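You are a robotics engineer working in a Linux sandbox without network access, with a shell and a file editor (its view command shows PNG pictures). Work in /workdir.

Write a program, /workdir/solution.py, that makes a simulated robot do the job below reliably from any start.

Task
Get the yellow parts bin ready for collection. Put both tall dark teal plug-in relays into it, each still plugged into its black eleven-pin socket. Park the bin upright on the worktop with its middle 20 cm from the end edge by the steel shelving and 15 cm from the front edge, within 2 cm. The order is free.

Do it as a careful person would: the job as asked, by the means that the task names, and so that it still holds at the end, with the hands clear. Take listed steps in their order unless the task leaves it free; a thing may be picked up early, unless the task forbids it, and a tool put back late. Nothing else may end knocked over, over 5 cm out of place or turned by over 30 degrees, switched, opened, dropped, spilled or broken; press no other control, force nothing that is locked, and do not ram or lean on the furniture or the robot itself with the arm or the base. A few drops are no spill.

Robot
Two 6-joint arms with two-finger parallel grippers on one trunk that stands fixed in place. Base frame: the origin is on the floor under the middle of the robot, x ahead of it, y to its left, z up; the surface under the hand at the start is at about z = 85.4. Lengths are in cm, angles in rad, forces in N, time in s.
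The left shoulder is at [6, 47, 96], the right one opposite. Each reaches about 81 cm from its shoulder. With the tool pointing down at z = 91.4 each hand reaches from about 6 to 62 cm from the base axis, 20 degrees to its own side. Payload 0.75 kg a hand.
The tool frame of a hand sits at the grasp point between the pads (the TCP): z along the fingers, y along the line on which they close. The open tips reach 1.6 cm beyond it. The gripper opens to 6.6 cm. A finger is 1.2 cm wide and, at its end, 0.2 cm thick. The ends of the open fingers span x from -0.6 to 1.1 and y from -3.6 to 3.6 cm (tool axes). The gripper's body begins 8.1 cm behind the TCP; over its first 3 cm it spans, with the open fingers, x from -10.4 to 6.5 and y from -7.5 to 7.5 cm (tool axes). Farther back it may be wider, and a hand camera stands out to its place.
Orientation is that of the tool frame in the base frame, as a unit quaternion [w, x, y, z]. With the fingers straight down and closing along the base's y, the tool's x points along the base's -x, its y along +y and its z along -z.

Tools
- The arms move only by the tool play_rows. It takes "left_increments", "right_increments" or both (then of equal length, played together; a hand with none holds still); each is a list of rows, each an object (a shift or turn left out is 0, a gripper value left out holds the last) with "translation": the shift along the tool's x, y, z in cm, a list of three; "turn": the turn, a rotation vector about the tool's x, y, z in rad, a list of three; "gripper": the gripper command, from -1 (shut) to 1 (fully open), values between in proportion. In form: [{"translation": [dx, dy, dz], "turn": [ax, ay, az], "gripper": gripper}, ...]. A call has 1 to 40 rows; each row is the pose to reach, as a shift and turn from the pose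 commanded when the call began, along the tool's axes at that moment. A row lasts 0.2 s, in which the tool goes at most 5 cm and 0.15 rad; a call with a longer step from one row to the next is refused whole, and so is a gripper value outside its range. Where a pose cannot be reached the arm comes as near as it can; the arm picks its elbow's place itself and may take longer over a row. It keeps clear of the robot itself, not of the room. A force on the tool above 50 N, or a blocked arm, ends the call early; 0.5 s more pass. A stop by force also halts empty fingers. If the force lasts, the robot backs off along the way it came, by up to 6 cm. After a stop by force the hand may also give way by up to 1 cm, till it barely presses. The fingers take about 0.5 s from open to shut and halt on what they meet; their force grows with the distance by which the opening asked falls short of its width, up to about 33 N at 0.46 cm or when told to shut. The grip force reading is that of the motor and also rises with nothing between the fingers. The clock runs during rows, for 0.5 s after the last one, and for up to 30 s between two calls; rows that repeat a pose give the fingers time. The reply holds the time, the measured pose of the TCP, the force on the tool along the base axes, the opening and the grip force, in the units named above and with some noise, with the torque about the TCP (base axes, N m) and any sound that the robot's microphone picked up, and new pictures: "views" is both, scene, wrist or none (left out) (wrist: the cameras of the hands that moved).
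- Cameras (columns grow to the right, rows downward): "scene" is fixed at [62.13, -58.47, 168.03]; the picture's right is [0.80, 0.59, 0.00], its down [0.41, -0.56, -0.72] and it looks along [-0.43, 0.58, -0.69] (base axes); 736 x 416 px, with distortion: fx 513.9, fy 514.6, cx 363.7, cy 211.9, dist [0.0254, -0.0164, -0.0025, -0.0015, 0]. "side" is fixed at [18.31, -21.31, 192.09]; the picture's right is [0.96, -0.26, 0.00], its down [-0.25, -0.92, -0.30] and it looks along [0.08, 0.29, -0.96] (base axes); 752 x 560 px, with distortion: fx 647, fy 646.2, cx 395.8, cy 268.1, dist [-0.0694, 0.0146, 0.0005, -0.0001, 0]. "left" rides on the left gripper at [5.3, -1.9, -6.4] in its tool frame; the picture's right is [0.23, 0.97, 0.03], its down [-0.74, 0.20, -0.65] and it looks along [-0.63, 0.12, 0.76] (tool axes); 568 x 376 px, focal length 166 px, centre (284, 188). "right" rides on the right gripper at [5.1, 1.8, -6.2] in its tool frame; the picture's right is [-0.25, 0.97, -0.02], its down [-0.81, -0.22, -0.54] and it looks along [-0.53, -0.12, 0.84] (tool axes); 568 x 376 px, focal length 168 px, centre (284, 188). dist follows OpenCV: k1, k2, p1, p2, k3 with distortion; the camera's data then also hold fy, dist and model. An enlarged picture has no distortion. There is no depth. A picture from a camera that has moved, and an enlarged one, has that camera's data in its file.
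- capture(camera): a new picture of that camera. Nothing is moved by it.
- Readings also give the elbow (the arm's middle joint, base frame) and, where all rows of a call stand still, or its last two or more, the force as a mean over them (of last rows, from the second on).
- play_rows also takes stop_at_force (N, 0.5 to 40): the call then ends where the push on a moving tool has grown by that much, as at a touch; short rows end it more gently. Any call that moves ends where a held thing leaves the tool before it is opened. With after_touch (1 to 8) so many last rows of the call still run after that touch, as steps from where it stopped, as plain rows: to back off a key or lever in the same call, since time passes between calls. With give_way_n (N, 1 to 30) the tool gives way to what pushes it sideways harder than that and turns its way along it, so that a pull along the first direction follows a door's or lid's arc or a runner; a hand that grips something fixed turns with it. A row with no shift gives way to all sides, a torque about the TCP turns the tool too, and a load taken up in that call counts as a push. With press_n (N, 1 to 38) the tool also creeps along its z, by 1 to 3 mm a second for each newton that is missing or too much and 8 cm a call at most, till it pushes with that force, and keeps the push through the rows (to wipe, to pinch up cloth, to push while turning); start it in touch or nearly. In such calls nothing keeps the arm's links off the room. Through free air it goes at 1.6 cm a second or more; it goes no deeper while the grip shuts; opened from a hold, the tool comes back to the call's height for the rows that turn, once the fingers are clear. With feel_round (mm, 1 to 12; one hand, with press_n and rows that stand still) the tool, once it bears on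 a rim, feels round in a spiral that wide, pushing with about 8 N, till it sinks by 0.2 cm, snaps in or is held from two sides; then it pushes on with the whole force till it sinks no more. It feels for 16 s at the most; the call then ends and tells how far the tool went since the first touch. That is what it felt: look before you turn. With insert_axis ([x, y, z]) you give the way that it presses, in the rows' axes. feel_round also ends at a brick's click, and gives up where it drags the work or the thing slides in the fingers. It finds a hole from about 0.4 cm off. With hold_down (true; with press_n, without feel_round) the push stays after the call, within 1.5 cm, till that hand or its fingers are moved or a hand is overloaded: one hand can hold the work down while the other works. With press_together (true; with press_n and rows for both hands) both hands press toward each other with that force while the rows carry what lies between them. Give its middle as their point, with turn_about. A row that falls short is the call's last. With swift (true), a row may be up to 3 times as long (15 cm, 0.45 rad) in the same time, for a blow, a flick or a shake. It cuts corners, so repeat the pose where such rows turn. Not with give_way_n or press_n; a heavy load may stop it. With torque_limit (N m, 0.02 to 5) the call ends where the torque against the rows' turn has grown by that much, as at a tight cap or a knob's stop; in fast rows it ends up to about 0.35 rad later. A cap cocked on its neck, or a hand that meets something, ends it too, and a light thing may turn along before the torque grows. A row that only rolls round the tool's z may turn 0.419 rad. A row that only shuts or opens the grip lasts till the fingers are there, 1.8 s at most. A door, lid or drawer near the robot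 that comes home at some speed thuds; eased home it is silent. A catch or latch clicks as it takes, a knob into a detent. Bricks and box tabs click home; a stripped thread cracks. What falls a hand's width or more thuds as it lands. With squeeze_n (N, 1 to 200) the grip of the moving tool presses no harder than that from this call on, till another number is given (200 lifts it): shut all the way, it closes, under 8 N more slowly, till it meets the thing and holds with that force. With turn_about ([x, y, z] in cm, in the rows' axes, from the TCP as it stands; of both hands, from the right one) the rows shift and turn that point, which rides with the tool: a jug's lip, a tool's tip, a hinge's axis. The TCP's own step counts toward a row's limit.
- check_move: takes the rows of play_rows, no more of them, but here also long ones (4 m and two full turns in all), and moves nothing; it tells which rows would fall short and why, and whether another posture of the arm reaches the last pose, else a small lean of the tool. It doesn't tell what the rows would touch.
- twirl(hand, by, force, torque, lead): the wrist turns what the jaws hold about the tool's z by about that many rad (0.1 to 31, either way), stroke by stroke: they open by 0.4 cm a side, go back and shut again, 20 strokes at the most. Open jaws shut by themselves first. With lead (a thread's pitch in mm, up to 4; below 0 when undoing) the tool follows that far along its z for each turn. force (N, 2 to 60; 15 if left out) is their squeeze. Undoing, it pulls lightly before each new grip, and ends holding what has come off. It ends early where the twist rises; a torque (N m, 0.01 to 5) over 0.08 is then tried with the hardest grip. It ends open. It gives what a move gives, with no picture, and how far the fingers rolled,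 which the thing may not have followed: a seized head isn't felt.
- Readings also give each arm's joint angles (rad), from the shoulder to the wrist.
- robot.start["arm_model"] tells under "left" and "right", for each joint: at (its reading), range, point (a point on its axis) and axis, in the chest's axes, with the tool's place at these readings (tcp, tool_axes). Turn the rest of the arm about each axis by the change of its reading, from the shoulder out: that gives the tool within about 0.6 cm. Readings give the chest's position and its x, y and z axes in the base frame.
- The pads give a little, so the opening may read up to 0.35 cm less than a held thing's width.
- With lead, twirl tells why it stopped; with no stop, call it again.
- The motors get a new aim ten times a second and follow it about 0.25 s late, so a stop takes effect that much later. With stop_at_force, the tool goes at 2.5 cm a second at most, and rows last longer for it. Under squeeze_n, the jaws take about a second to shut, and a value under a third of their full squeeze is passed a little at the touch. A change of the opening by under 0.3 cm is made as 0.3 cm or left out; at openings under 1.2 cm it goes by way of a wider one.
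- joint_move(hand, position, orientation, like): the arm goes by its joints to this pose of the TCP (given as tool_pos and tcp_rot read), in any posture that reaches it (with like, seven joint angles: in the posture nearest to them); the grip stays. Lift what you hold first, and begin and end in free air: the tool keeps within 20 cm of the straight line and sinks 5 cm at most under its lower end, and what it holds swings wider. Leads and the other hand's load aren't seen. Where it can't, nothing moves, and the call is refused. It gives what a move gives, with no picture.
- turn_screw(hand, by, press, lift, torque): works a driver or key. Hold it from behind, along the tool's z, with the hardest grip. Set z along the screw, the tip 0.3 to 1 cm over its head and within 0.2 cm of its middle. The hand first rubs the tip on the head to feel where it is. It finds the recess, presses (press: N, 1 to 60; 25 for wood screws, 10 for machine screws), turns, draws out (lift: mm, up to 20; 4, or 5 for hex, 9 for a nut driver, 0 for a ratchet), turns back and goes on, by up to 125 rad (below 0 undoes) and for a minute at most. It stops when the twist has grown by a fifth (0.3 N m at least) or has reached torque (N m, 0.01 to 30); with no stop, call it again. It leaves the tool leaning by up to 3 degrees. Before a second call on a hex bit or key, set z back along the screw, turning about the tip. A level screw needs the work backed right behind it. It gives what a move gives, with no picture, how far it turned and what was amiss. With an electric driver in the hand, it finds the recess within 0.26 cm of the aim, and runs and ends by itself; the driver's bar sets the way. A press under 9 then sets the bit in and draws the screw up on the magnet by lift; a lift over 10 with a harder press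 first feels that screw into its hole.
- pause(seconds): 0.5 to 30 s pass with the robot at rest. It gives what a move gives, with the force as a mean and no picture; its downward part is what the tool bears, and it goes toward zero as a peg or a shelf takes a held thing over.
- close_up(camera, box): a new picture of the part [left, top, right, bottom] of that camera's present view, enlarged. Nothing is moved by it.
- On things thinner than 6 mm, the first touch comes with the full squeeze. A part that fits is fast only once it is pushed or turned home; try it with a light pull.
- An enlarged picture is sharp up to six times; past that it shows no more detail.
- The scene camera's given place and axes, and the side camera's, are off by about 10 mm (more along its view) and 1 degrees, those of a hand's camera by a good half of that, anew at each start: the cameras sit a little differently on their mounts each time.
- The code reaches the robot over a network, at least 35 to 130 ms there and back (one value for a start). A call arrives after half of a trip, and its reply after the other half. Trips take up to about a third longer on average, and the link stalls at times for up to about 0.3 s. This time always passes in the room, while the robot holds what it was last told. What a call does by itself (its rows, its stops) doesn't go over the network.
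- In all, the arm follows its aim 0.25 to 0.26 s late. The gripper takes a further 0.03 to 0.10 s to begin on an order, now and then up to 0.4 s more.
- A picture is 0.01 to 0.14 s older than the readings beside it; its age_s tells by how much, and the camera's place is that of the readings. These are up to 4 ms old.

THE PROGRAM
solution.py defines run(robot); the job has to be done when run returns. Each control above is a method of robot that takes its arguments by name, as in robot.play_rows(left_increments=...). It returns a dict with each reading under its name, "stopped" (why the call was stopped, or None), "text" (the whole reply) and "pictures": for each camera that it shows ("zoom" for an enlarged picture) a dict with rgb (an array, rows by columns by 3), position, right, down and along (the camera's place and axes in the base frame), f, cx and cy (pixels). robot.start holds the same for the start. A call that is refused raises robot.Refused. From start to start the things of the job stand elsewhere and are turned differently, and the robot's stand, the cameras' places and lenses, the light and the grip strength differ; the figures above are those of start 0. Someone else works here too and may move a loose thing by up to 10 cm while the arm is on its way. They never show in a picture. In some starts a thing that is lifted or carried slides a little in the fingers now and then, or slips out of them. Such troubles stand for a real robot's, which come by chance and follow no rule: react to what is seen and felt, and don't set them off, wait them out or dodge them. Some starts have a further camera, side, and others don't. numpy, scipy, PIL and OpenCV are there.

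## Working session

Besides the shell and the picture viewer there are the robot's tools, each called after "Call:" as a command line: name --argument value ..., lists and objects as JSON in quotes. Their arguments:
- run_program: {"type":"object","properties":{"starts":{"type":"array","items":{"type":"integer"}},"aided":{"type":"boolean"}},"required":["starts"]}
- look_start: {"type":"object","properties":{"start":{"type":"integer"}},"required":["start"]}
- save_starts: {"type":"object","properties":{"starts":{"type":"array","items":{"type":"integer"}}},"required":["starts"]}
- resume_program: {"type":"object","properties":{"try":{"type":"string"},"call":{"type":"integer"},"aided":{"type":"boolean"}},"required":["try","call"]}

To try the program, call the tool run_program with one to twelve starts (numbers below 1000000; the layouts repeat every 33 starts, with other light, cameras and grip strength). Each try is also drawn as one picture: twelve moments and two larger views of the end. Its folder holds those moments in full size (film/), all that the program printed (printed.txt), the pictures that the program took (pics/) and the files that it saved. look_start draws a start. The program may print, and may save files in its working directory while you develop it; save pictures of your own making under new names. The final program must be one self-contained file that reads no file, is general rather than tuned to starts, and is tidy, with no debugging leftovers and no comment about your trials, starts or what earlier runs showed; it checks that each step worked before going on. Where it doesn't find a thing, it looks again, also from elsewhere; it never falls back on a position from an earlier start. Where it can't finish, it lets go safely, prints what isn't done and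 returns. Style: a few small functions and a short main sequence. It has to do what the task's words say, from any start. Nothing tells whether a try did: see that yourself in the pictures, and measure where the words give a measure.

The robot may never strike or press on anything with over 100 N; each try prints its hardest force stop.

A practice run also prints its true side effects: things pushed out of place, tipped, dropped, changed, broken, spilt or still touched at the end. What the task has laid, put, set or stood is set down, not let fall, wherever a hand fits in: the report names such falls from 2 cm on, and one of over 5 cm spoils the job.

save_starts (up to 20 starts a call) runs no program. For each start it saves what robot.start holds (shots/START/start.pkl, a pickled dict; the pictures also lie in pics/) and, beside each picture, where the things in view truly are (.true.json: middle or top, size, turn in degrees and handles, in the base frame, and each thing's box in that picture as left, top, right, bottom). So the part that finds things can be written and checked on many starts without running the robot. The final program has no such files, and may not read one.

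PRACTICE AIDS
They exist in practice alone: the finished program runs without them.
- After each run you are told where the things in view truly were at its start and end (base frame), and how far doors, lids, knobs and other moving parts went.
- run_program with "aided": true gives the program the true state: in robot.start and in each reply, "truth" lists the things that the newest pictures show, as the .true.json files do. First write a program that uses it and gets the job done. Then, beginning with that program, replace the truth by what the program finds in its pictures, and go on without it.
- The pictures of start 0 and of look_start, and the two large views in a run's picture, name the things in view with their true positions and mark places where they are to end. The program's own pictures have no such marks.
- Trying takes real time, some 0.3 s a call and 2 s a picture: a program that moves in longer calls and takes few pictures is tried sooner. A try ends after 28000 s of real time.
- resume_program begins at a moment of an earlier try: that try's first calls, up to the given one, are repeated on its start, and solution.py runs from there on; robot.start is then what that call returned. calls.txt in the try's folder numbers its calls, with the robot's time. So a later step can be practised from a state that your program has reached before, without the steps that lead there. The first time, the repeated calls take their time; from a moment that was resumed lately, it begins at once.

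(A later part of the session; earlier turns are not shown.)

View /tmp/s2463.png

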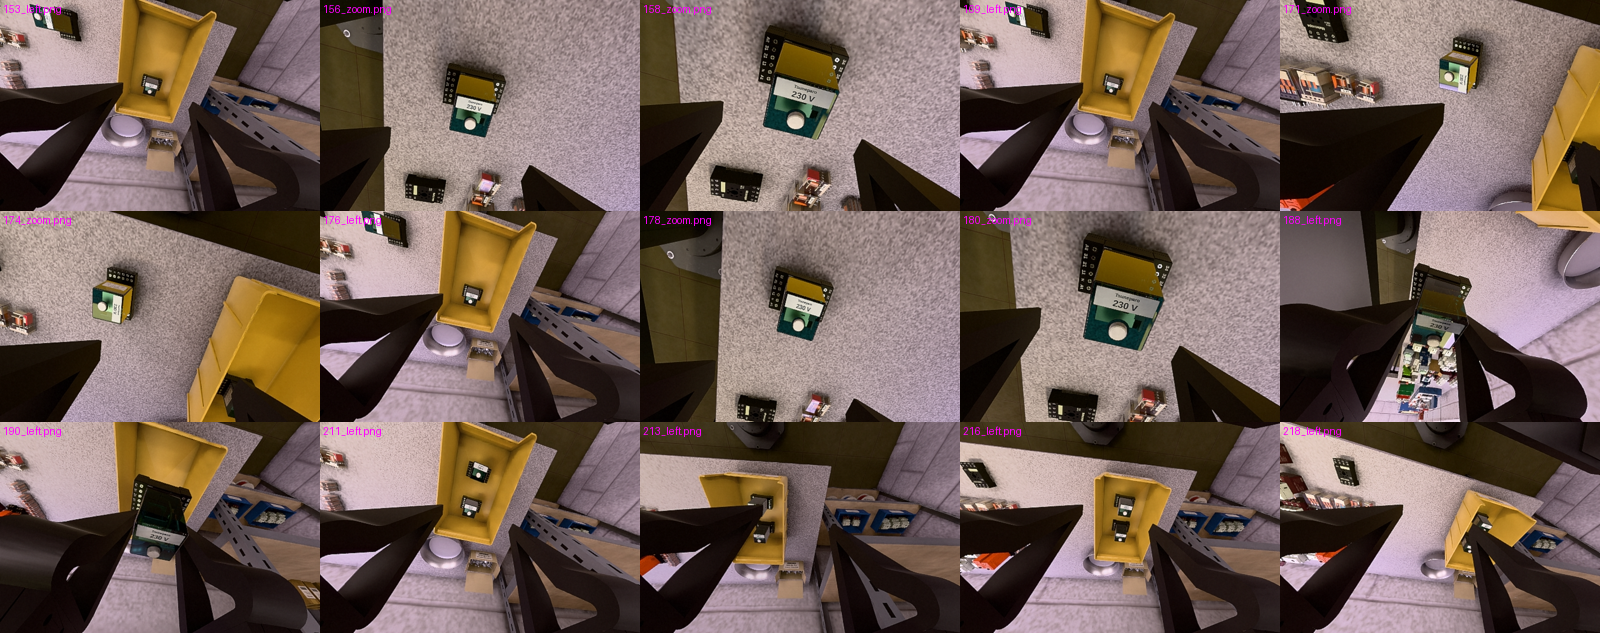

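View /tmp/s1011.png

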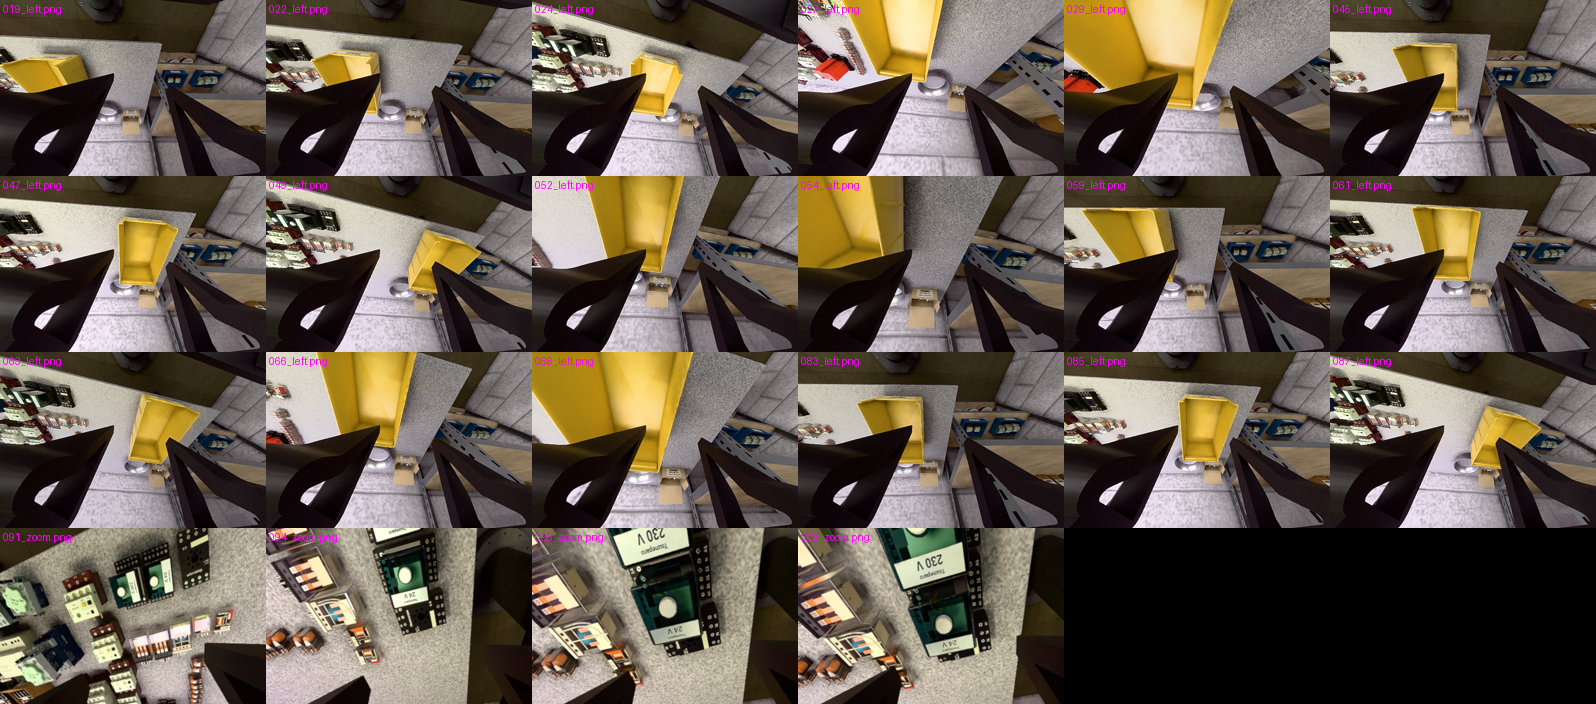

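Call:
run_program --starts '[9900,9901,9903,9905,9907,9911,9913,9915,9920,9924,9928,9932]'

```text
start 9900: the program ran to its end; ended at 421 s after 250 calls; force stops 0; side effects: none; picture: runs/020_start9900/film.png
truly, at the start (base frame, cm): eleven-pin relay socket middle [32.4, -17.2, 86.6], turned -87.0 degrees; parts bin middle [35.7, 9.4, 91.7], turned -87.0 degrees; eleven-pin relay socket middle [32.6, -21.4, 86.6], turned -87.0 degrees; sorting worktop top [55.4, -26.0, 85.4], turned -87.0 degrees; relay test button middle [32.5, -17.7, 93.7], slid to -0.0 (shut 0.0, open 0.2); relay test button middle [32.6, -21.9, 93.7], slid to -0.0 (shut 0.0, open 0.2); teal plug-in relay middle [32.4, -17.2, 90.0], turned -87.0 degrees; teal plug-in relay middle [32.6, -21.4, 90.0], turned -87.0 degrees; eight-pin relay socket middle [31.7, -12.3, 86.6], turned -83.0 degrees; relay armature middle [39.7, -14.7, 87.0], slid to -0.0 (shut 0.0, open 0.2); eight-pin relay middle [42.3, -14.6, 87.2], turned -87.0 degrees; miniature relay middle [40.8, -10.8, 86.5], turned -87.0 degrees; overload relay middle [32.8, -28.7, 88.7], turned -86.0 degrees; relay armature middle [40.5, -18.3, 87.0], slid to -0.0 (shut 0.0, open 0.2); miniature relay middle [41.0, -7.5, 86.5], turned -93.0 degrees; eleven-pin relay middle [43.1, -18.1, 87.2], turned -85.0 degrees
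truly, at the end (base frame, cm): eleven-pin relay socket middle [35.6, -13.5, 87.3], turned 107.0 degrees; parts bin middle [37.0, 29.1, 91.7], turned -86.0 degrees; eleven-pin relay socket middle [32.5, -21.6, 86.6], turned -86.0 degrees; sorting worktop top [55.4, -26.0, 85.4], turned -87.0 degrees; relay test button middle [32.5, -22.2, 93.7], slid to -0.0 (shut 0.0, open 0.2); teal plug-in relay middle [32.5, -21.6, 90.0], turned -86.0 degrees; overload stop button middle [40.1, -25.9, 92.1], slid to -0.0 (shut 0.0, open 0.2); teal plug-in relay middle [36.6, -16.7, 87.2], turned 135.0 degrees; relay armature middle [39.2, -15.8, 87.0], slid to -0.0 (shut 0.0, open 0.2); eight-pin relay middle [41.8, -15.4, 87.2], turned -83.0 degrees; relay armature middle [41.0, -19.1, 87.0], slid to -0.0 (shut 0.0, open 0.2); relay test button middle [37.7, -20.2, 86.7], slid to -0.0 (shut 0.0, open 0.2); overload stop button middle [47.2, -25.0, 92.1], slid to -0.0 (shut 0.0, open 0.2); eleven-pin relay middle [43.6, -18.7, 87.2], turned -83.0 degrees; relay armature middle [39.4, -11.1, 86.5], slid to -0.0 (shut 0.0, open 0.2); relay armature middle [40.6, -22.6, 87.0], slid to -0.0 (shut 0.0, open 0.2)
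truly, parts that move: relay test button slides from 0 (shut) to 2 (open) mm: -0 at the start, -0 to -0 on the way, -0 at the end; relay armature slides from 0 (shut) to 2 (open) mm: -0 at the start, -0 to -0 on the way, -0 at the end; 0.1-30 s delay dial turns from -135 (shut) to 135 (open) degrees: 0 at the start, 0 to 0 on the way, 0 at the end; timer release catch turns from 0 (shut) to 16 (open) degrees: -0 at the start, -0 to -0 on the way, -0 at the end; 10-180 s delay dial turns from -135 (shut) to 135 (open) degrees: -0 at the start, -0 to -0 on the way, -0 at the end; timer release catch turns from 0 (shut) to 16 (open) degrees: -0 at the start, -0 to -0 on the way, -0 at the end; overload reset button slides from 0 (shut) to 2 (open) mm: -0 at the start, -0 to -0 on the way, -0 at the end; overload stop button slides from 0 (shut) to 2 (open) mm: -0 at the start, -0 to -0 on the way, -0 at the end
Not done: putting in the first relay, putting in the second relay, leaving the loaded bin at its place (a relay is not in the bin).

start 9901: the program ran to its end; ended at 247 s after 161 calls; force stops 0; side effects: none; picture: runs/020_start9901/film.png
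truly, at the start (base frame, cm): eleven-pin relay socket middle [28.9, -16.9, 85.8], turned -92.0 degrees; parts bin middle [35.7, 11.1, 90.9], turned -92.0 degrees; eleven-pin relay socket middle [28.7, -21.0, 85.8], turned -92.0 degrees; sorting worktop top [51.0, -27.7, 84.6], turned -92.0 degrees; relay test button middle [28.9, -17.4, 92.9], slid to -0.0 (shut 0.0, open 0.2); relay test button middle [28.7, -21.5, 92.9], slid to -0.0 (shut 0.0, open 0.2); teal plug-in relay middle [28.9, -16.9, 89.2], turned -92.0 degrees; teal plug-in relay middle [28.7, -21.0, 89.2], turned -92.0 degrees; eight-pin relay socket middle [28.6, -11.9, 85.8], turned -89.0 degrees; relay armature middle [36.4, -15.0, 86.2], slid to -0.0 (shut 0.0, open 0.2); miniature relay middle [37.9, -11.2, 85.7], turned -92.0 degrees; eight-pin relay middle [39.0, -15.1, 86.4], turned -92.0 degrees; miniature relay middle [38.4, -8.0, 85.7], turned -98.0 degrees; relay armature middle [36.8, -18.7, 86.2], slid to -0.0 (shut 0.0, open 0.2); eleven-pin relay middle [39.5, -18.7, 86.4], turned -90.0 degrees; relay armature middle [36.5, -22.4, 86.2], slid to -0.0 (shut 0.0, open 0.2)
truly, at the end (base frame, cm): eleven-pin relay socket middle [42.8, 27.2, 86.2], turned -4.0 degrees; parts bin middle [37.9, 28.4, 90.9], turned -93.0 degrees; eleven-pin relay socket middle [33.9, 28.5, 86.2], turned -6.0 degrees; sorting worktop top [51.0, -27.7, 84.6], turned -92.0 degrees; 0.1-30 s delay dial middle [34.1, -38.1, 97.2], turned to 0.0 degrees (shut -135.0, open 135.0); timer release catch middle [32.0, -38.2, 93.8], turned to -0.0 degrees (shut 0.0, open 16.0); pneumatic timer middle [34.1, -38.1, 94.3], turned -87.0 degrees; 10-180 s delay dial middle [25.7, -39.1, 90.0], turned to -0.0 degrees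 (shut -135.0, open 135.0); overload stop button middle [35.7, -26.2, 91.3], slid to -0.0 (shut 0.0, open 0.2); overload relay middle [28.2, -28.3, 87.9], turned -91.0 degrees; pneumatic timer middle [25.7, -39.1, 87.1], turned -86.0 degrees; control relay middle [33.9, -38.1, 88.3], turned -87.0 degrees; timer release catch middle [23.6, -39.3, 86.5], turned to -0.0 degrees (shut 0.0, open 16.0); overload relay middle [35.5, -27.8, 87.9], turned -89.0 degrees; relay test button middle [34.3, 28.4, 93.3], slid to -0.0 (shut 0.0, open 0.2); contact block plunger middle [25.1, -47.6, 88.3], slid to -0.0 (shut 0.0, open 0.3)
truly, parts that move: relay test button slides from 0 (shut) to 2 (open) mm: -0 at the start, -0 to -0 on the way, -0 at the end; relay armature slides from 0 (shut) to 2 (open) mm: -0 at the start, -0 to -0 on the way, -0 at the end; 0.1-30 s delay dial turns from -135 (shut) to 135 (open) degrees: 0 at the start, 0 to 0 on the way, 0 at the end; timer release catch turns from 0 (shut) to 16 (open) degrees: -0 at the start, -0 to -0 on the way, -0 at the end; 10-180 s delay dial turns from -135 (shut) to 135 (open) degrees: -0 at the start, -0 to -0 on the way, -0 at the end; overload stop button slides from 0 (shut) to 2 (open) mm: -0 at the start, -0 to -0 on the way, -0 at the end; overload reset button slides from 0 (shut) to 2 (open) mm: -0 at the start, -0 to -0 on the way, -0 at the end; contactor test plunger slides from 0 (shut) to 4 (open) mm: -0 at the start, -0 to -0 on the way, -0 at the end

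start 9903: the program ran to its end; ended at 293 s after 199 calls; force stops 0; side effects: none; picture: runs/020_start9903/film.png
truly, at the start (base frame, cm): eleven-pin relay socket middle [31.5, -18.7, 85.8], turned -95.0 degrees; parts bin middle [43.8, 10.9, 90.8], turned -95.0 degrees; eleven-pin relay socket middle [31.1, -22.8, 85.8], turned -95.0 degrees; sorting worktop top [53.0, -30.5, 84.6], turned -95.0 degrees; relay test button middle [31.5, -19.2, 92.8], slid to -0.0 (shut 0.0, open 0.2); relay test button middle [31.0, -23.3, 92.8], slid to -0.0 (shut 0.0, open 0.2); teal plug-in relay middle [31.5, -18.7, 89.1], turned -95.0 degrees; teal plug-in relay middle [31.1, -22.8, 89.1], turned -95.0 degrees; eight-pin relay socket middle [31.5, -13.6, 85.8], turned -91.0 degrees; relay armature middle [39.0, -17.1, 86.1], slid to -0.0 (shut 0.0, open 0.2); miniature relay middle [41.4, -10.2, 85.6], turned -101.0 degrees; miniature relay middle [40.7, -13.4, 85.6], turned -95.0 degrees; overload stop button middle [37.9, -28.3, 91.2], slid to -0.0 (shut 0.0, open 0.2); eight-pin relay middle [41.7, -17.4, 86.3], turned -95.0 degrees; relay armature middle [39.3, -20.9, 86.1], slid to -0.0 (shut 0.0, open 0.2); eleven-pin relay middle [42.0, -21.0, 86.3], turned -93.0 degrees
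truly, at the end (base frame, cm): eleven-pin relay socket middle [47.8, 26.1, 86.2], turned -5.0 degrees; parts bin middle [42.4, 26.3, 90.8], turned -95.0 degrees; eleven-pin relay socket middle [38.6, 26.7, 86.2], turned -6.0 degrees; sorting worktop top [53.0, -30.5, 84.6], turned -95.0 degrees; 0.1-30 s delay dial middle [35.7, -40.1, 97.1], turned to 0.0 degrees (shut -135.0, open 135.0); timer release catch middle [33.6, -40.1, 93.7], turned to -0.0 degrees (shut 0.0, open 16.0); pneumatic timer middle [35.7, -40.1, 94.2], turned -90.0 degrees; 10-180 s delay dial middle [26.3, -39.9, 89.9], turned to -0.0 degrees (shut -135.0, open 135.0); overload relay middle [30.3, -30.0, 87.9], turned -94.0 degrees; overload stop button middle [37.9, -28.3, 91.2], slid to -0.0 (shut 0.0, open 0.2); pneumatic timer middle [26.3, -39.9, 87.0], turned -108.0 degrees; relay test button middle [39.1, 26.6, 93.2], slid to -0.0 (shut 0.0, open 0.2); timer release catch middle [24.3, -39.2, 86.5], turned to -0.0 degrees (shut 0.0, open 16.0); overload relay middle [37.6, -29.9, 87.9], turned -92.0 degrees; control relay middle [35.5, -40.1, 88.3], turned -90.0 degrees; teal plug-in relay middle [38.6, 26.7, 89.5], turned -5.0 degrees
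truly, parts that move: relay test button slides from 0 (shut) to 2 (open) mm: -0 at the start, -0 to -0 on the way, -0 at the end; relay armature slides from 0 (shut) to 2 (open) mm: -0 at the start, -0 to -0 on the way, -0 at the end; overload stop button slides from 0 (shut) to 2 (open) mm: -0 at the start, -0 to -0 on the way, -0 at the end; 0.1-30 s delay dial turns from -135 (shut) to 135 (open) degrees: 0 at the start, 0 to 0 on the way, 0 at the end; timer release catch turns from 0 (shut) to 16 (open) degrees: -0 at the start, -0 to -0 on the way, -0 at the end; 10-180 s delay dial turns from -135 (shut) to 135 (open) degrees: -0 at the start, -0 to -0 on the way, -0 at the end; timer release catch turns from 0 (shut) to 16 (open) degrees: -0 at the start, -0 to -0 on the way, -0 at the end; overload reset button slides from 0 (shut) to 2 (open) mm: -0 at the start, -0 to -0 on the way, -0 at the end

start 9905: the program ran to its end; ended at 283 s after 187 calls; force stops 0; side effects: none; picture: runs/020_start9905/film.png
truly, at the start (base frame, cm): eleven-pin relay socket middle [33.2, -20.0, 86.3], turned -94.0 degrees; parts bin middle [55.4, -0.6, 91.4], turned -94.0 degrees; eleven-pin relay socket middle [32.8, -24.1, 86.3], turned -94.0 degrees; sorting worktop top [54.9, -31.5, 85.1], turned -94.0 degrees; relay test button middle [33.2, -20.5, 93.4], slid to -0.0 (shut 0.0, open 0.2); relay test button middle [32.8, -24.6, 93.4], slid to -0.0 (shut 0.0, open 0.2); teal plug-in relay middle [33.2, -20.0, 89.7], turned -94.0 degrees; teal plug-in relay middle [32.8, -24.1, 89.7], turned -94.0 degrees; eight-pin relay socket middle [33.1, -15.0, 86.3], turned -90.0 degrees; 0.1-30 s delay dial middle [37.7, -41.4, 97.7], turned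 to 0.0 degrees (shut -135.0, open 135.0); relay armature middle [40.7, -18.4, 86.6], slid to -0.0 (shut 0.0, open 0.2); overload relay middle [32.2, -31.4, 88.4], turned -93.0 degrees; relay armature middle [41.1, -22.1, 86.6], slid to -0.0 (shut 0.0, open 0.2); eight-pin relay middle [43.3, -18.6, 86.8], turned -94.0 degrees; eleven-pin relay middle [43.7, -22.2, 86.8], turned -92.0 degrees; overload relay middle [39.4, -31.2, 88.4], turned -91.0 degrees
truly, at the end (base frame, cm): eleven-pin relay socket middle [48.6, 24.9, 86.7], turned -3.0 degrees; parts bin middle [43.6, 25.2, 91.4], turned -94.0 degrees; eleven-pin relay socket middle [39.4, 25.7, 86.7], turned -2.0 degrees; sorting worktop top [54.9, -31.5, 85.1], turned -94.0 degrees; 0.1-30 s delay dial middle [37.7, -41.4, 97.7], turned to 0.0 degrees (shut -135.0, open 135.0); timer release catch middle [35.6, -41.5, 94.2], turned to -0.0 degrees (shut 0.0, open 16.0); pneumatic timer middle [37.7, -41.4, 94.8], turned -89.0 degrees; 10-180 s delay dial middle [29.8, -41.3, 90.4], turned to -0.0 degrees (shut -135.0, open 135.0); overload relay middle [32.2, -31.4, 88.4], turned -93.0 degrees; relay test button middle [40.0, 25.7, 93.8], slid to -0.0 (shut 0.0, open 0.2); pneumatic timer middle [29.8, -41.3, 87.6], turned -87.0 degrees; timer release catch middle [27.7, -41.4, 87.0], turned to -0.0 degrees (shut 0.0, open 16.0); overload relay middle [39.4, -31.2, 88.4], turned -91.0 degrees; teal plug-in relay middle [39.5, 25.8, 90.1], turned -2.0 degrees; control relay middle [37.5, -41.4, 88.8], turned -89.0 degrees; relay test button middle [49.1, 25.0, 93.8], slid to -0.0 (shut 0.0, open 0.2)
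truly, parts that move: relay test button slides from 0 (shut) to 2 (open) mm: -0 at the start, -0 to -0 on the way, -0 at the end; 0.1-30 s delay dial turns from -135 (shut) to 135 (open) degrees: 0 at the start, 0 to 0 on the way, 0 at the end; relay armature slides from 0 (shut) to 2 (open) mm: -0 at the start, -0 to -0 on the way, -0 at the end; timer release catch turns from 0 (shut) to 16 (open) degrees: -0 at the start, -0 to -0 on the way, -0 at the end; 10-180 s delay dial turns from -135 (shut) to 135 (open) degrees: -0 at the start, -0 to -0 on the way, -0 at the end; timer release catch turns from 0 (shut) to 16 (open) degrees: -0 at the start, -0 to -0 on the way, -0 at the end; overload stop button slides from 0 (shut) to 2 (open) mm: -0 at the start, -0 to -0 on the way, -0 at the end; overload reset button slides from 0 (shut) to 2 (open) mm: -0 at the start, -0 to -0 on the way, -0 at the end

start 9907: the program ran to its end; ended at 349 s after 229 calls; force stops 0; side effects: none; picture: runs/020_start9907/film.png
truly, at the start (base frame, cm): eleven-pin relay socket middle [31.4, -22.4, 86.7], turned -87.0 degrees; parts bin middle [40.2, 7.2, 91.8], turned -86.0 degrees; eleven-pin relay socket middle [31.6, -26.5, 86.7], turned -87.0 degrees; sorting worktop top [54.4, -30.9, 85.5], turned -86.0 degrees; relay test button middle [31.5, -22.9, 93.8], slid to -0.0 (shut 0.0, open 0.2); relay test button middle [31.6, -27.0, 93.8], slid to -0.0 (shut 0.0, open 0.2); teal plug-in relay middle [31.4, -22.4, 90.1], turned -87.0 degrees; teal plug-in relay middle [31.6, -26.5, 90.1], turned -87.0 degrees; eight-pin relay socket middle [30.6, -17.4, 86.7], turned -83.0 degrees; miniature relay middle [39.9, -12.6, 86.6], turned -92.0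 degrees; miniature relay middle [39.8, -15.9, 86.6], turned -86.0 degrees; relay armature middle [38.7, -19.8, 87.1], slid to -0.0 (shut 0.0, open 0.2); eight-pin relay middle [41.3, -19.6, 87.3], turned -86.0 degrees; relay armature middle [39.5, -23.4, 87.1], slid to -0.0 (shut 0.0, open 0.2); eleven-pin relay middle [42.1, -23.2, 87.3], turned -84.0 degrees; relay armature middle [39.6, -27.2, 87.1], slid to -0.0 (shut 0.0, open 0.2)
truly, at the end (base frame, cm): eleven-pin relay socket middle [41.0, 24.7, 87.1], turned 8.0 degrees; parts bin middle [35.9, 24.1, 91.8], turned -85.0 degrees; eleven-pin relay socket middle [31.8, 23.8, 87.1], turned 9.0 degrees; 0.1-30 s delay dial middle [38.7, -43.0, 98.1], turned to 0.0 degrees (shut -135.0, open 135.0); overload relay middle [31.9, -33.8, 88.8], turned -86.0 degrees; 10-180 s delay dial middle [30.7, -41.5, 90.9], turned to -0.0 degrees (shut -135.0, open 135.0); timer release catch middle [36.6, -43.3, 94.7], turned to -0.0 degrees (shut 0.0, open 16.0); pneumatic timer middle [38.7, -43.0, 95.2], turned -82.0 degrees; relay test button middle [32.3, 23.7, 94.2], slid to -0.0 (shut 0.0, open 0.2); pneumatic timer middle [30.7, -41.5, 88.0], turned -94.0 degrees; timer release catch middle [28.6, -41.3, 87.4], turned to -0.0 degrees (shut 0.0, open 16.0); overload relay middle [39.1, -32.6, 88.8], turned -83.0 degrees; teal plug-in relay middle [31.8, 23.8, 90.5], turned 9.0 degrees; eight-pin relay socket middle [30.6, -17.0, 86.7], turned -76.0 degrees; relay armature middle [39.6, -27.2, 87.1], slid to -0.0 (shut 0.0, open 0.2); relay armature middle [39.5, -23.4, 87.1], slid to -0.0 (shut 0.0, open 0.2)
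truly, parts that move: relay test button slides from 0 (shut) to 2 (open) mm: -0 at the start, -0 to -0 on the way, -0 at the end; relay armature slides from 0 (shut) to 2 (open) mm: -0 at the start, -0 to -0 on the way, -0 at the end; 0.1-30 s delay dial turns from -135 (shut) to 135 (open) degrees: 0 at the start, 0 to 0 on the way, 0 at the end; 10-180 s delay dial turns from -135 (shut) to 135 (open) degrees: -0 at the start, -0 to -0 on the way, -0 at the end; timer release catch turns from 0 (shut) to 16 (open) degrees: -0 at the start, -0 to -0 on the way, -0 at the end; timer release catch turns from 0 (shut) to 16 (open) degrees: -0 at the start, -0 to -0 on the way, -0 at the end; overload stop button slides from 0 (shut) to 2 (open) mm: -0 at the start, -0 to -0 on the way, -0 at the end; timer release catch turns from 0 (shut) to 16 (open) degrees: -0 at the start, -0 to -0 on the way, -0 at the end

start 9911: the program ran to its end; ended at 248 s after 165 calls; force stops 0; side effects: none; picture: runs/020_start9911/film.png
truly, at the start (base frame, cm): eleven-pin relay socket middle [31.1, -18.3, 86.4], turned -94.0 degrees; parts bin middle [42.1, 1.0, 91.4], turned -93.0 degrees; eleven-pin relay socket middle [30.7, -22.5, 86.4], turned -94.0 degrees; sorting worktop top [52.9, -29.6, 85.2], turned -93.0 degrees; relay test button middle [31.0, -18.8, 93.4], slid to -0.0 (shut 0.0, open 0.2); relay test button middle [30.7, -23.0, 93.4], slid to -0.0 (shut 0.0, open 0.2); teal plug-in relay middle [31.1, -18.3, 89.7], turned -94.0 degrees; teal plug-in relay middle [30.7, -22.5, 89.7], turned -94.0 degrees; overload stop button middle [30.5, -28.2, 91.8], slid to -0.0 (shut 0.0, open 0.2); eight-pin relay socket middle [30.9, -13.3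, 86.4], turned -90.0 degrees; relay armature middle [38.5, -16.6, 86.7], slid to -0.0 (shut 0.0, open 0.2); overload relay middle [30.1, -29.8, 88.5], turned -93.0 degrees; relay armature middle [38.9, -20.3, 86.7], slid to -0.0 (shut 0.0, open 0.2); eight-pin relay middle [41.2, -16.8, 86.9], turned -93.0 degrees; 0.1-30 s delay dial middle [35.8, -39.7, 97.7], turned to 0.0 degrees (shut -135.0, open 135.0); miniature relay middle [40.1, -12.9, 86.2], turned -93.0 degrees
truly, at the end (base frame, cm): eleven-pin relay socket middle [45.2, 26.6, 86.8], turned -6.0 degrees; parts bin middle [40.5, 27.0, 91.4], turned -94.0 degrees; eleven-pin relay socket middle [36.1, 27.3, 86.8], turned -5.0 degrees; sorting worktop top [52.9, -29.6, 85.2], turned -93.0 degrees; 0.1-30 s delay dial middle [35.8, -39.7, 97.7], turned to 0.0 degrees (shut -135.0, open 135.0); overload reset button middle [30.4, -29.2, 91.8], slid to -0.0 (shut 0.0, open 0.2); overload stop button middle [30.5, -28.2, 91.8], slid to -0.0 (shut 0.0, open 0.2); timer release catch middle [33.7, -39.8, 94.3], turned to -0.0 degrees (shut 0.0, open 16.0); pneumatic timer middle [35.8, -39.7, 94.9], turned -88.0 degrees; 10-180 s delay dial middle [27.6, -38.9, 90.5], turned to -0.0 degrees (shut -135.0, open 135.0); overload relay middle [30.1, -29.8, 88.5], turned -93.0 degrees; pneumatic timer middle [27.6, -38.9, 87.6], turned -98.0 degrees; timer release catch middle [25.5, -38.6, 87.1], turned to -0.0 degrees (shut 0.0, open 16.0); overload relay middle [37.4, -29.4, 88.5], turned -90.0 degrees; control relay middle [35.6, -39.7, 88.9], turned -88.0 degrees; relay test button middle [36.6, 27.3, 93.8], slid to -0.0 (shut 0.0, open 0.2)
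truly, parts that move: relay test button slides from 0 (shut) to 2 (open) mm: -0 at the start, -0 to -0 on the way, -0 at the end; overload stop button slides from 0 (shut) to 2 (open) mm: -0 at the start, -0 to -0 on the way, -0 at the end; relay armature slides from 0 (shut) to 2 (open) mm: -0 at the start, -0 to -0 on the way, -0 at the end; 0.1-30 s delay dial turns from -135 (shut) to 135 (open) degrees: 0 at the start, 0 to 0 on the way, 0 at the end; timer release catch turns from 0 (shut) to 16 (open) degrees: -0 at the start, -0 to -0 on the way, -0 at the end; 10-180 s delay dial turns from -135 (shut) to 135 (open) degrees: -0 at the start, -0 to -0 on the way, -0 at the end; timer release catch turns from 0 (shut) to 16 (open) degrees: -0 at the start, -0 to -0 on the way, -0 at the end; overload reset button slides from 0 (shut) to 2 (open) mm: -0 at the start, -0 to -0 on the way, -0 at the end

start 9913: the program ran to its end; ended at 289 s after 194 calls; force stops 0; side effects: none; picture: runs/020_start9913/film.png
truly, at the start (base frame, cm): eleven-pin relay socket middle [32.3, -24.9, 85.6], turned -87.0 degrees; parts bin middle [53.9, -3.6, 90.7], turned -86.0 degrees; eleven-pin relay socket middle [32.4, -29.0, 85.6], turned -87.0 degrees; sorting worktop top [55.3, -33.5, 84.4], turned -86.0 degrees; relay test button middle [32.3, -25.4, 92.7], slid to -0.0 (shut 0.0, open 0.2); relay test button middle [32.5, -29.5, 92.7], slid to -0.0 (shut 0.0, open 0.2); teal plug-in relay middle [32.3, -24.9, 89.0], turned -87.0 degrees; teal plug-in relay middle [32.4, -29.0, 89.0], turned -87.0 degrees; eight-pin relay socket middle [31.5, -20.0, 85.6], turned -83.0 degrees; relay armature middle [39.5, -22.3, 85.9], slid to -0.0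 (shut 0.0, open 0.2); eight-pin relay middle [42.1, -22.1, 86.1], turned -87.0 degrees; miniature relay middle [40.6, -18.4, 85.5], turned -87.0 degrees; relay armature middle [40.3, -25.9, 85.9], slid to -0.0 (shut 0.0, open 0.2); miniature relay middle [40.8, -15.2, 85.5], turned -93.0 degrees; eleven-pin relay middle [42.9, -25.7, 86.1], turned -84.0 degrees; overload relay middle [32.7, -36.3, 87.7], turned -86.0 degrees
truly, at the end (base frame, cm): eleven-pin relay socket middle [41.3, 19.9, 86.0], turned 0.0 degrees; parts bin middle [36.6, 20.3, 90.7], turned -88.0 degrees; eleven-pin relay socket middle [32.5, 19.7, 86.0], turned 2.0 degrees; sorting worktop top [55.3, -33.5, 84.4], turned -86.0 degrees; relay test button middle [33.0, 19.7, 93.1], slid to -0.0 (shut 0.0, open 0.2); 0.1-30 s delay dial middle [39.5, -45.6, 97.0], turned to 0.0 degrees (shut -135.0, open 135.0); overload relay middle [32.7, -36.3, 87.7], turned -86.0 degrees; 10-180 s delay dial middle [30.8, -44.4, 89.7], turned to -0.0 degrees (shut -135.0, open 135.0); timer release catch middle [37.4, -45.9, 93.5], turned to -0.0 degrees (shut 0.0, open 16.0); teal plug-in relay middle [32.5, 19.7, 89.4], turned 2.0 degrees; pneumatic timer middle [39.5, -45.5, 94.1], turned -82.0 degrees; overload relay middle [39.9, -35.2, 87.7], turned -84.0 degrees; pneumatic timer middle [30.8, -44.4, 86.9], turned -76.0 degrees; relay test button middle [41.8, 19.9, 93.1], slid to -0.0 (shut 0.0, open 0.2); eight-pin relay socket middle [31.5, -20.0, 85.6], turned -83.0 degrees; timer release catch middle [28.7, -45.0, 86.3], turned to -0.0 degrees (shut 0.0, open 16.0)
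truly, parts that move: relay test button slides from 0 (shut) to 2 (open) mm: -0 at the start, -0 to -0 on the way, -0 at the end; relay armature slides from 0 (shut) to 2 (open) mm: -0 at the start, -0 to -0 on the way, -0 at the end; 10-180 s delay dial turns from -135 (shut) to 135 (open) degrees: -0 at the start, -0 to -0 on the way, -0 at the end; timer release catch turns from 0 (shut) to 16 (open) degrees: -0 at the start, -0 to -0 on the way, -0 at the end; 0.1-30 s delay dial turns from -135 (shut) to 135 (open) degrees: 0 at the start, 0 to 0 on the way, 0 at the end; right screw box flap turns from 0 (shut) to 112 (open) degrees: 112 at the start, 112 to 112 on the way, 112 at the end; overload stop button slides from 0 (shut) to 2 (open) mm: -0 at the start, -0 to -0 on the way, -0 at the end; overload reset button slides from 0 (shut) to 2 (open) mm: -0 at the start, -0 to -0 on the way, -0 at the end

start 9915: the program ran to its end; ended at 290 s after 189 calls; force stops 0; side effects: none; picture: runs/020_start9915/film.png
truly, at the start (base frame, cm): eleven-pin relay socket middle [34.9, -23.6, 85.5], turned -86.0 degrees; parts bin middle [40.9, 9.1, 90.5], turned -85.0 degrees; eleven-pin relay socket middle [35.1, -27.8, 85.5], turned -86.0 degrees; sorting worktop top [58.0, -31.8, 84.3], turned -85.0 degrees; relay test button middle [34.9, -24.1, 92.5], slid to -0.0 (shut 0.0, open 0.2); relay test button middle [35.2, -28.3, 92.5], slid to -0.0 (shut 0.0, open 0.2); teal plug-in relay middle [34.9, -23.6, 88.8], turned -86.0 degrees; teal plug-in relay middle [35.1, -27.8, 88.8], turned -86.0 degrees; eight-pin relay socket middle [34.0, -18.7, 85.5], turned -82.0 degrees; relay armature middle [42.1, -20.9, 85.8], slid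 to -0.0 (shut 0.0, open 0.2); miniature relay middle [43.2, -13.7, 85.3], turned -92.0 degrees; miniature relay middle [43.1, -17.0, 85.3], turned -86.0 degrees; eight-pin relay middle [44.7, -20.7, 86.0], turned -86.0 degrees; relay armature middle [42.9, -24.5, 85.8], slid to -0.0 (shut 0.0, open 0.2); overload relay middle [35.5, -35.1, 87.6], turned -85.0 degrees; eleven-pin relay middle [45.6, -24.2, 86.0], turned -83.0 degrees
truly, at the end (base frame, cm): eleven-pin relay socket middle [43.7, 22.0, 85.9], turned 3.0 degrees; parts bin middle [38.3, 22.0, 90.5], turned -86.0 degrees; eleven-pin relay socket middle [34.6, 21.3, 85.9], turned 5.0 degrees; relay test button middle [35.1, 21.3, 92.9], slid to -0.0 (shut 0.0, open 0.2); overload relay middle [35.5, -35.1, 87.6], turned -85.0 degrees; 0.1-30 s delay dial middle [42.5, -44.2, 96.8], turned to 0.0 degrees (shut -135.0, open 135.0); teal plug-in relay middle [34.6, 21.3, 89.2], turned 4.0 degrees; timer release catch middle [40.4, -44.5, 93.4], turned to -0.0 degrees (shut 0.0, open 16.0); 10-180 s delay dial middle [33.1, -45.6, 89.6], turned to -0.0 degrees (shut -135.0, open 135.0); pneumatic timer middle [42.5, -44.1, 94.0], turned -81.0 degrees; relay test button middle [44.2, 22.0, 92.9], slid to -0.0 (shut 0.0, open 0.2); pneumatic timer middle [33.1, -45.6, 86.7], turned -81.0 degrees; overload relay middle [42.7, -33.8, 87.6], turned -83.0 degrees; eight-pin relay socket middle [34.0, -18.7, 85.5], turned -82.0 degrees; timer release catch middle [31.1, -45.9, 86.2], turned to -0.0 degrees (shut 0.0, open 16.0); teal plug-in relay middle [43.7, 21.9, 89.2], turned 3.0 degrees
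truly, parts that move: relay test button slides from 0 (shut) to 2 (open) mm: -0 at the start, -0 to -0 on the way, -0 at the end; relay armature slides from 0 (shut) to 2 (open) mm: -0 at the start, -0 to -0 on the way, -0 at the end; 0.1-30 s delay dial turns from -135 (shut) to 135 (open) degrees: 0 at the start, 0 to 0 on the way, 0 at the end; timer release catch turns from 0 (shut) to 16 (open) degrees: -0 at the start, -0 to -0 on the way, -0 at the end; 10-180 s delay dial turns from -135 (shut) to 135 (open) degrees: -0 at the start, -0 to -0 on the way, -0 at the end; timer release catch turns from 0 (shut) to 16 (open) degrees: -0 at the start, -0 to -0 on the way, -0 at the end; overload stop button slides from 0 (shut) to 2 (open) mm: -0 at the start, -0 to -0 on the way, -0 at the end; timer release catch turns from 0 (shut) to 16 (open) degrees: -0 at the start, -0 to -0 on the way, -0 at the end

start 9920: the program ran to its end; ended at 257 s after 164 calls; force stops 0; side effects: none; picture: runs/020_start9920/film.png
truly, at the start (base frame, cm): eleven-pin relay socket middle [32.1, -17.7, 85.8], turned -87.0 degrees; parts bin middle [35.1, 18.4, 90.9], turned -86.0 degrees; eleven-pin relay socket middle [32.3, -21.8, 85.8], turned -87.0 degrees; sorting worktop top [55.1, -26.2, 84.6], turned -86.0 degrees; 0.1-30 s delay dial middle [39.3, -38.3, 97.2], turned to 0.0 degrees (shut -135.0, open 135.0); timer release catch middle [37.3, -38.6, 93.7], turned to -0.0 degrees (shut 0.0, open 16.0); pneumatic timer middle [39.3, -38.3, 94.3], turned -82.0 degrees; 10-180 s delay dial middle [30.1, -40.5, 89.9], turned to -0.0 degrees (shut -135.0, open 135.0); front carton flap middle [44.5, -51.7, 92.7], turned to 128.0 degrees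 (shut 0.0, open 128.0); label flap middle [38.4, -56.2, 90.7], turned to -0.0 degrees (shut 0.0, open 100.0); auxiliary contact block middle [31.3, -47.4, 86.5], turned -86.0 degrees; pneumatic timer middle [30.1, -40.5, 87.1], turned -88.0 degrees; auxiliary contact block middle [31.3, -54.0, 86.5], turned -99.0 degrees; timer release catch middle [28.0, -40.5, 86.5], turned to -0.0 degrees (shut 0.0, open 16.0); safety transformer middle [39.9, -48.4, 87.7], turned -88.0 degrees; contact block catch middle [29.4, -47.5, 85.4], turned to -0.0 degrees (shut 0.0, open 16.0)
truly, at the end (base frame, cm): eleven-pin relay socket middle [41.6, 28.0, 86.2], turned 3.0 degrees; parts bin middle [36.4, 28.0, 90.9], turned -87.0 degrees; eleven-pin relay socket middle [32.9, 27.9, 86.2], turned 2.0 degrees; sorting worktop top [55.1, -26.2, 84.6], turned -86.0 degrees; 0.1-30 s delay dial middle [39.3, -38.3, 97.2], turned to 0.0 degrees (shut -135.0, open 135.0); timer release catch middle [37.3, -38.6, 93.7], turned to -0.0 degrees (shut 0.0, open 16.0); pneumatic timer middle [39.3, -38.3, 94.3], turned -82.0 degrees; 10-180 s delay dial middle [30.1, -40.5, 89.9], turned to -0.0 degrees (shut -135.0, open 135.0); overload relay middle [32.5, -29.1, 87.9], turned -86.0 degrees; relay test button middle [33.4, 27.9, 93.3], slid to -0.0 (shut 0.0, open 0.2); pneumatic timer middle [30.1, -40.5, 87.1], turned -88.0 degrees; timer release catch middle [28.0, -40.5, 86.5], turned to -0.0 degrees (shut 0.0, open 16.0); teal plug-in relay middle [32.9, 27.9, 89.6], turned 2.0 degrees; overload relay middle [39.7, -27.9, 87.9], turned -83.0 degrees; control relay middle [39.2, -38.3, 88.3], turned -82.0 degrees; auxiliary contact block middle [31.3, -47.4, 86.5], turned -86.0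 degrees
truly, parts that move: 0.1-30 s delay dial turns from -135 (shut) to 135 (open) degrees: 0 at the start, 0 to 0 on the way, 0 at the end; timer release catch turns from 0 (shut) to 16 (open) degrees: -0 at the start, -0 to -0 on the way, -0 at the end; 10-180 s delay dial turns from -135 (shut) to 135 (open) degrees: -0 at the start, -0 to -0 on the way, -0 at the end; front carton flap turns from 0 (shut) to 128 (open) degrees: 128 at the start, 128 to 128 on the way, 128 at the end; label flap turns from 0 (shut) to 100 (open) degrees: -0 at the start, -0 to -0 on the way, -0 at the end; timer release catch turns from 0 (shut) to 16 (open) degrees: -0 at the start, -0 to -0 on the way, -0 at the end; contact block catch turns from 0 (shut) to 16 (open) degrees: -0 at the start, -0 to -0 on the way, -0 at the end; relay test button slides from 0 (shut) to 2 (open) mm: -0 at the start, -0 to -0 on the way, -0 at the end

start 9924: the program ran to its end; ended at 261 s after 166 calls; force stops 0; side effects: none; picture: runs/020_start9924/film.png
truly, at the start (base frame, cm): eleven-pin relay socket middle [30.6, -21.7, 85.6], turned -91.0 degrees; parts bin middle [40.3, 14.4, 90.6], turned -91.0 degrees; eleven-pin relay socket middle [30.5, -25.8, 85.6], turned -91.0 degrees; sorting worktop top [52.9, -31.9, 84.4], turned -91.0 degrees; relay test button middle [30.6, -22.2, 92.6], slid to -0.0 (shut 0.0, open 0.2); relay test button middle [30.5, -26.3, 92.6], slid to -0.0 (shut 0.0, open 0.2); teal plug-in relay middle [30.6, -21.7, 88.9], turned -91.0 degrees; eight-pin relay socket middle [30.2, -16.7, 85.6], turned -87.0 degrees; teal plug-in relay middle [30.5, -25.8, 88.9], turned -91.0 degrees; miniature relay middle [39.9, -12.6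, 85.4], turned -97.0 degrees; miniature relay middle [39.4, -15.8, 85.4], turned -91.0 degrees; relay armature middle [38.0, -19.6, 85.9], slid to -0.0 (shut 0.0, open 0.2); eight-pin relay middle [40.7, -19.6, 86.1], turned -91.0 degrees; relay armature middle [38.6, -23.3, 85.9], slid to -0.0 (shut 0.0, open 0.2); eleven-pin relay middle [41.2, -23.2, 86.1], turned -89.0 degrees; circuit-board relay middle [46.5, -16.6, 85.8], turned -91.0 degrees
truly, at the end (base frame, cm): eleven-pin relay socket middle [43.0, 24.3, 86.0], turned 7.0 degrees; parts bin middle [38.2, 24.3, 90.6], turned -89.0 degrees; eleven-pin relay socket middle [34.4, 24.9, 86.0], turned 6.0 degrees; sorting worktop top [52.9, -31.9, 84.4], turned -91.0 degrees; 0.1-30 s delay dial middle [36.3, -42.8, 96.9], turned to 0.0 degrees (shut -135.0, open 135.0); timer release catch middle [34.2, -42.9, 93.5], turned to -0.0 degrees (shut 0.0, open 16.0); pneumatic timer middle [36.3, -42.8, 94.1], turned -86.0 degrees; 10-180 s delay dial middle [27.8, -40.2, 89.7], turned to -0.0 degrees (shut -135.0, open 135.0); overload relay middle [30.2, -33.1, 87.7], turned -90.0 degrees; pneumatic timer middle [27.8, -40.2, 86.8], turned -90.0 degrees; relay test button middle [34.9, 24.9, 93.0], slid to -0.0 (shut 0.0, open 0.2); timer release catch middle [25.7, -40.2, 86.3], turned to -0.0 degrees (shut 0.0, open 16.0); overload relay middle [37.5, -32.5, 87.7], turned -88.0 degrees; teal plug-in relay middle [34.4, 24.9, 89.3], turned 6.0 degrees; control relay middle [36.2, -42.8, 88.1], turned -86.0 degrees; relay armature middle [38.4, -27.0, 85.9], slid to -0.0 (shut 0.0, open 0.2)
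truly, parts that move: relay test button slides from 0 (shut) to 2 (open) mm: -0 at the start, -0 to -0 on the way, -0 at the end; relay armature slides from 0 (shut) to 2 (open) mm: -0 at the start, -0 to -0 on the way, -0 at the end; 0.1-30 s delay dial turns from -135 (shut) to 135 (open) degrees: 0 at the start, 0 to 0 on the way, 0 at the end; timer release catch turns from 0 (shut) to 16 (open) degrees: -0 at the start, -0 to -0 on the way, -0 at the end; 10-180 s delay dial turns from -135 (shut) to 135 (open) degrees: -0 at the start, -0 to -0 on the way, -0 at the end; overload stop button slides from 0 (shut) to 2 (open) mm: -0 at the start, -0 to -0 on the way, -0 at the end; overload reset button slides from 0 (shut) to 2 (open) mm: -0 at the start, -0 to -0 on the way, -0 at the end; timer release catch turns from 0 (shut) to 16 (open) degrees: -0 at the start, -0 to -0 on the way, -0 at the end

start 9928: the program ran to its end; ended at 320 s after 219 calls; force stops 0; side effects: none; picture: runs/020_start9928/film.png
truly, at the start (base frame, cm): eleven-pin relay socket middle [34.9, -13.7, 85.6], turned -95.0 degrees; parts bin middle [43.3, 18.9, 90.6], turned -95.0 degrees; eleven-pin relay socket middle [34.5, -17.8, 85.6], turned -95.0 degrees; sorting worktop top [56.5, -25.4, 84.4], turned -95.0 degrees; 0.1-30 s delay dial middle [39.1, -35.1, 96.9], turned to 0.0 degrees (shut -135.0, open 135.0); pneumatic timer middle [39.1, -35.1, 94.1], turned -90.0 degrees; timer release catch middle [37.0, -35.1, 93.5], turned to -0.0 degrees (shut 0.0, open 16.0); front carton flap middle [42.3, -49.1, 92.5], turned to 128.0 degrees (shut 0.0, open 128.0); label flap middle [35.6, -52.7, 90.5], turned to -0.0 degrees (shut 0.0, open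 100.0); auxiliary contact block middle [29.3, -48.2, 86.3], turned -96.0 degrees; 10-180 s delay dial middle [30.1, -33.1, 89.7], turned to -0.0 degrees (shut -135.0, open 135.0); auxiliary contact block middle [29.9, -42.9, 86.3], turned -95.0 degrees; safety transformer middle [38.2, -45.3, 87.5], turned -96.0 degrees; bell transformer middle [36.9, -52.8, 87.4], turned -94.0 degrees; level timer mode dial middle [28.2, -63.9, 90.8], turned to -0.0 degrees (shut -135.0, open 135.0); float switch lead middle [33.0, -61.7, 89.1]
truly, at the end (base frame, cm): eleven-pin relay socket middle [50.2, 31.0, 86.0], turned -8.0 degrees; parts bin middle [45.5, 31.4, 90.6], turned -95.0 degrees; eleven-pin relay socket middle [41.3, 31.1, 86.0], turned -10.0 degrees; sorting worktop top [56.5, -25.4, 84.4], turned -95.0 degrees; 0.1-30 s delay dial middle [39.1, -35.1, 96.9], turned to 0.0 degrees (shut -135.0, open 135.0); timer release catch middle [37.0, -35.1, 93.5], turned to -0.0 degrees (shut 0.0, open 16.0); 10-180 s delay dial middle [30.1, -33.1, 89.7], turned to -0.0 degrees (shut -135.0, open 135.0); pneumatic timer middle [39.1, -35.1, 94.1], turned -90.0 degrees; pneumatic timer middle [30.1, -33.1, 86.8], turned -116.0 degrees; timer release catch middle [28.2, -32.2, 86.3], turned to -0.0 degrees (shut 0.0, open 16.0); overload relay middle [33.7, -25.0, 87.7], turned -94.0 degrees; relay test button middle [41.8, 31.1, 93.0], slid to -0.0 (shut 0.0, open 0.2); control relay middle [39.0, -35.1, 88.1], turned -90.0 degrees; auxiliary contact block middle [29.9, -42.9, 86.3], turned -95.0 degrees; teal plug-in relay middle [41.3, 31.1, 89.3], turned -9.0 degrees; contact block catch middle [27.9, -42.8, 85.2], turned to -0.0 degrees (shut 0.0, open 16.0)
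truly, parts that move: 0.1-30 s delay dial turns from -135 (shut) to 135 (open) degrees: 0 at the start, 0 to 0 on the way, 0 at the end; timer release catch turns from 0 (shut) to 16 (open) degrees: -0 at the start, -0 to -0 on the way, -0 at the end; front carton flap turns from 0 (shut) to 128 (open) degrees: 128 at the start, 128 to 128 on the way, 128 at the end; label flap turns from 0 (shut) to 100 (open) degrees: -0 at the start, -0 to -0 on the way, -0 at the end; 10-180 s delay dial turns from -135 (shut) to 135 (open) degrees: -0 at the start, -0 to -0 on the way, -0 at the end; level timer mode dial turns from -135 (shut) to 135 (open) degrees: -0 at the start, -0 to -0 on the way, -0 at the end; timer release catch turns from 0 (shut) to 16 (open) degrees: -0 at the start, -0 to -0 on the way, -0 at the end; relay test button slides from 0 (shut) to 2 (open) mm: -0 at the start, -0 to -0 on the way, -0 at the end

start 9932: the program ran to its end; ended at 293 s after 205 calls; force stops 0; side effects: none; picture: runs/020_start9932/film.png
truly, at the start (base frame, cm): eleven-pin relay socket middle [32.5, -18.7, 85.8], turned -85.0 degrees; parts bin middle [38.2, 5.1, 90.9], turned -85.0 degrees; eleven-pin relay socket middle [32.7, -22.9, 85.8], turned -85.0 degrees; sorting worktop top [55.7, -26.8, 84.6], turned -85.0 degrees; relay test button middle [32.5, -19.2, 92.9], slid to -0.0 (shut 0.0, open 0.2); relay test button middle [32.8, -23.4, 92.9], slid to -0.0 (shut 0.0, open 0.2); teal plug-in relay middle [32.5, -18.7, 89.2], turned -85.0 degrees; teal plug-in relay middle [32.7, -22.9, 89.2], turned -85.0 degrees; eight-pin relay socket middle [31.6, -13.8, 85.8], turned -82.0 degrees; overload stop button middle [33.3,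 -28.6, 91.2], slid to -0.0 (shut 0.0, open 0.2); overload stop button middle [40.4, -27.2, 91.2], slid to -0.0 (shut 0.0, open 0.2); relay armature middle [39.7, -16.0, 86.1], slid to -0.0 (shut 0.0, open 0.2); miniature relay middle [40.7, -12.1, 85.7], turned -85.0 degrees; miniature relay middle [40.8, -8.8, 85.7], turned -91.0 degrees; eight-pin relay middle [42.3, -15.8, 86.3], turned -85.0 degrees; relay armature middle [40.6, -19.6, 86.1], slid to -0.0 (shut 0.0, open 0.2)
truly, at the end (base frame, cm): eleven-pin relay socket middle [40.4, 27.0, 86.2], turned 2.0 degrees; parts bin middle [35.6, 27.4, 90.9], turned -87.0 degrees; eleven-pin relay socket middle [30.9, 27.3, 86.2], turned -4.0 degrees; sorting worktop top [55.7, -26.8, 84.6], turned -85.0 degrees; overload stop button middle [33.3, -28.6, 91.2], slid to -0.0 (shut 0.0, open 0.2); 0.1-30 s delay dial middle [40.2, -39.2, 97.2], turned to 0.0 degrees (shut -135.0, open 135.0); timer release catch middle [38.1, -39.6, 93.7], turned to -0.0 degrees (shut 0.0, open 16.0); 10-180 s delay dial middle [30.6, -40.1, 89.9], turned to -0.0 degrees (shut -135.0, open 135.0); pneumatic timer middle [40.2, -39.2, 94.3], turned -80.0 degrees; overload relay middle [33.2, -30.2, 87.9], turned -85.0 degrees; overload stop button middle [40.4, -27.2, 91.2], slid to -0.0 (shut 0.0, open 0.2); relay test button middle [31.4, 27.4, 93.2], slid to -0.0 (shut 0.0, open 0.2); pneumatic timer middle [30.6, -40.1, 87.1], turned -87.0 degrees; timer release catch middle [28.5, -40.2, 86.5], turned to -0.0 degrees (shut 0.0, open 16.0); teal plug-in relay middle [30.9, 27.4, 89.6], turned -3.0 degrees; overload relay middle [40.3, -28.8, 87.9], turned -82.0 degrees
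truly, parts that move: relay test button slides from 0 (shut) to 2 (open) mm: -0 at the start, -0 to -0 on the way, -0 at the end; overload stop button slides from 0 (shut) to 2 (open) mm: -0 at the start, -0 to -0 on the way, -0 at the end; relay armature slides from 0 (shut) to 2 (open) mm: -0 at the start, -0 to -0 on the way, -0 at the end; 0.1-30 s delay dial turns from -135 (shut) to 135 (open) degrees: 0 at the start, 0 to 0 on the way, 0 at the end; timer release catch turns from 0 (shut) to 16 (open) degrees: -0 at the start, -0 to -0 on the way, -0 at the end; 10-180 s delay dial turns from -135 (shut) to 135 (open) degrees: -0 at the start, -0 to -0 on the way, -0 at the end; timer release catch turns from 0 (shut) to 16 (open) degrees: -0 at the start, -0 to -0 on the way, -0 at the end; timer release catch turns from 0 (shut) to 16 (open) degrees: -0 at the start, -0 to -0 on the way, -0 at the end
```

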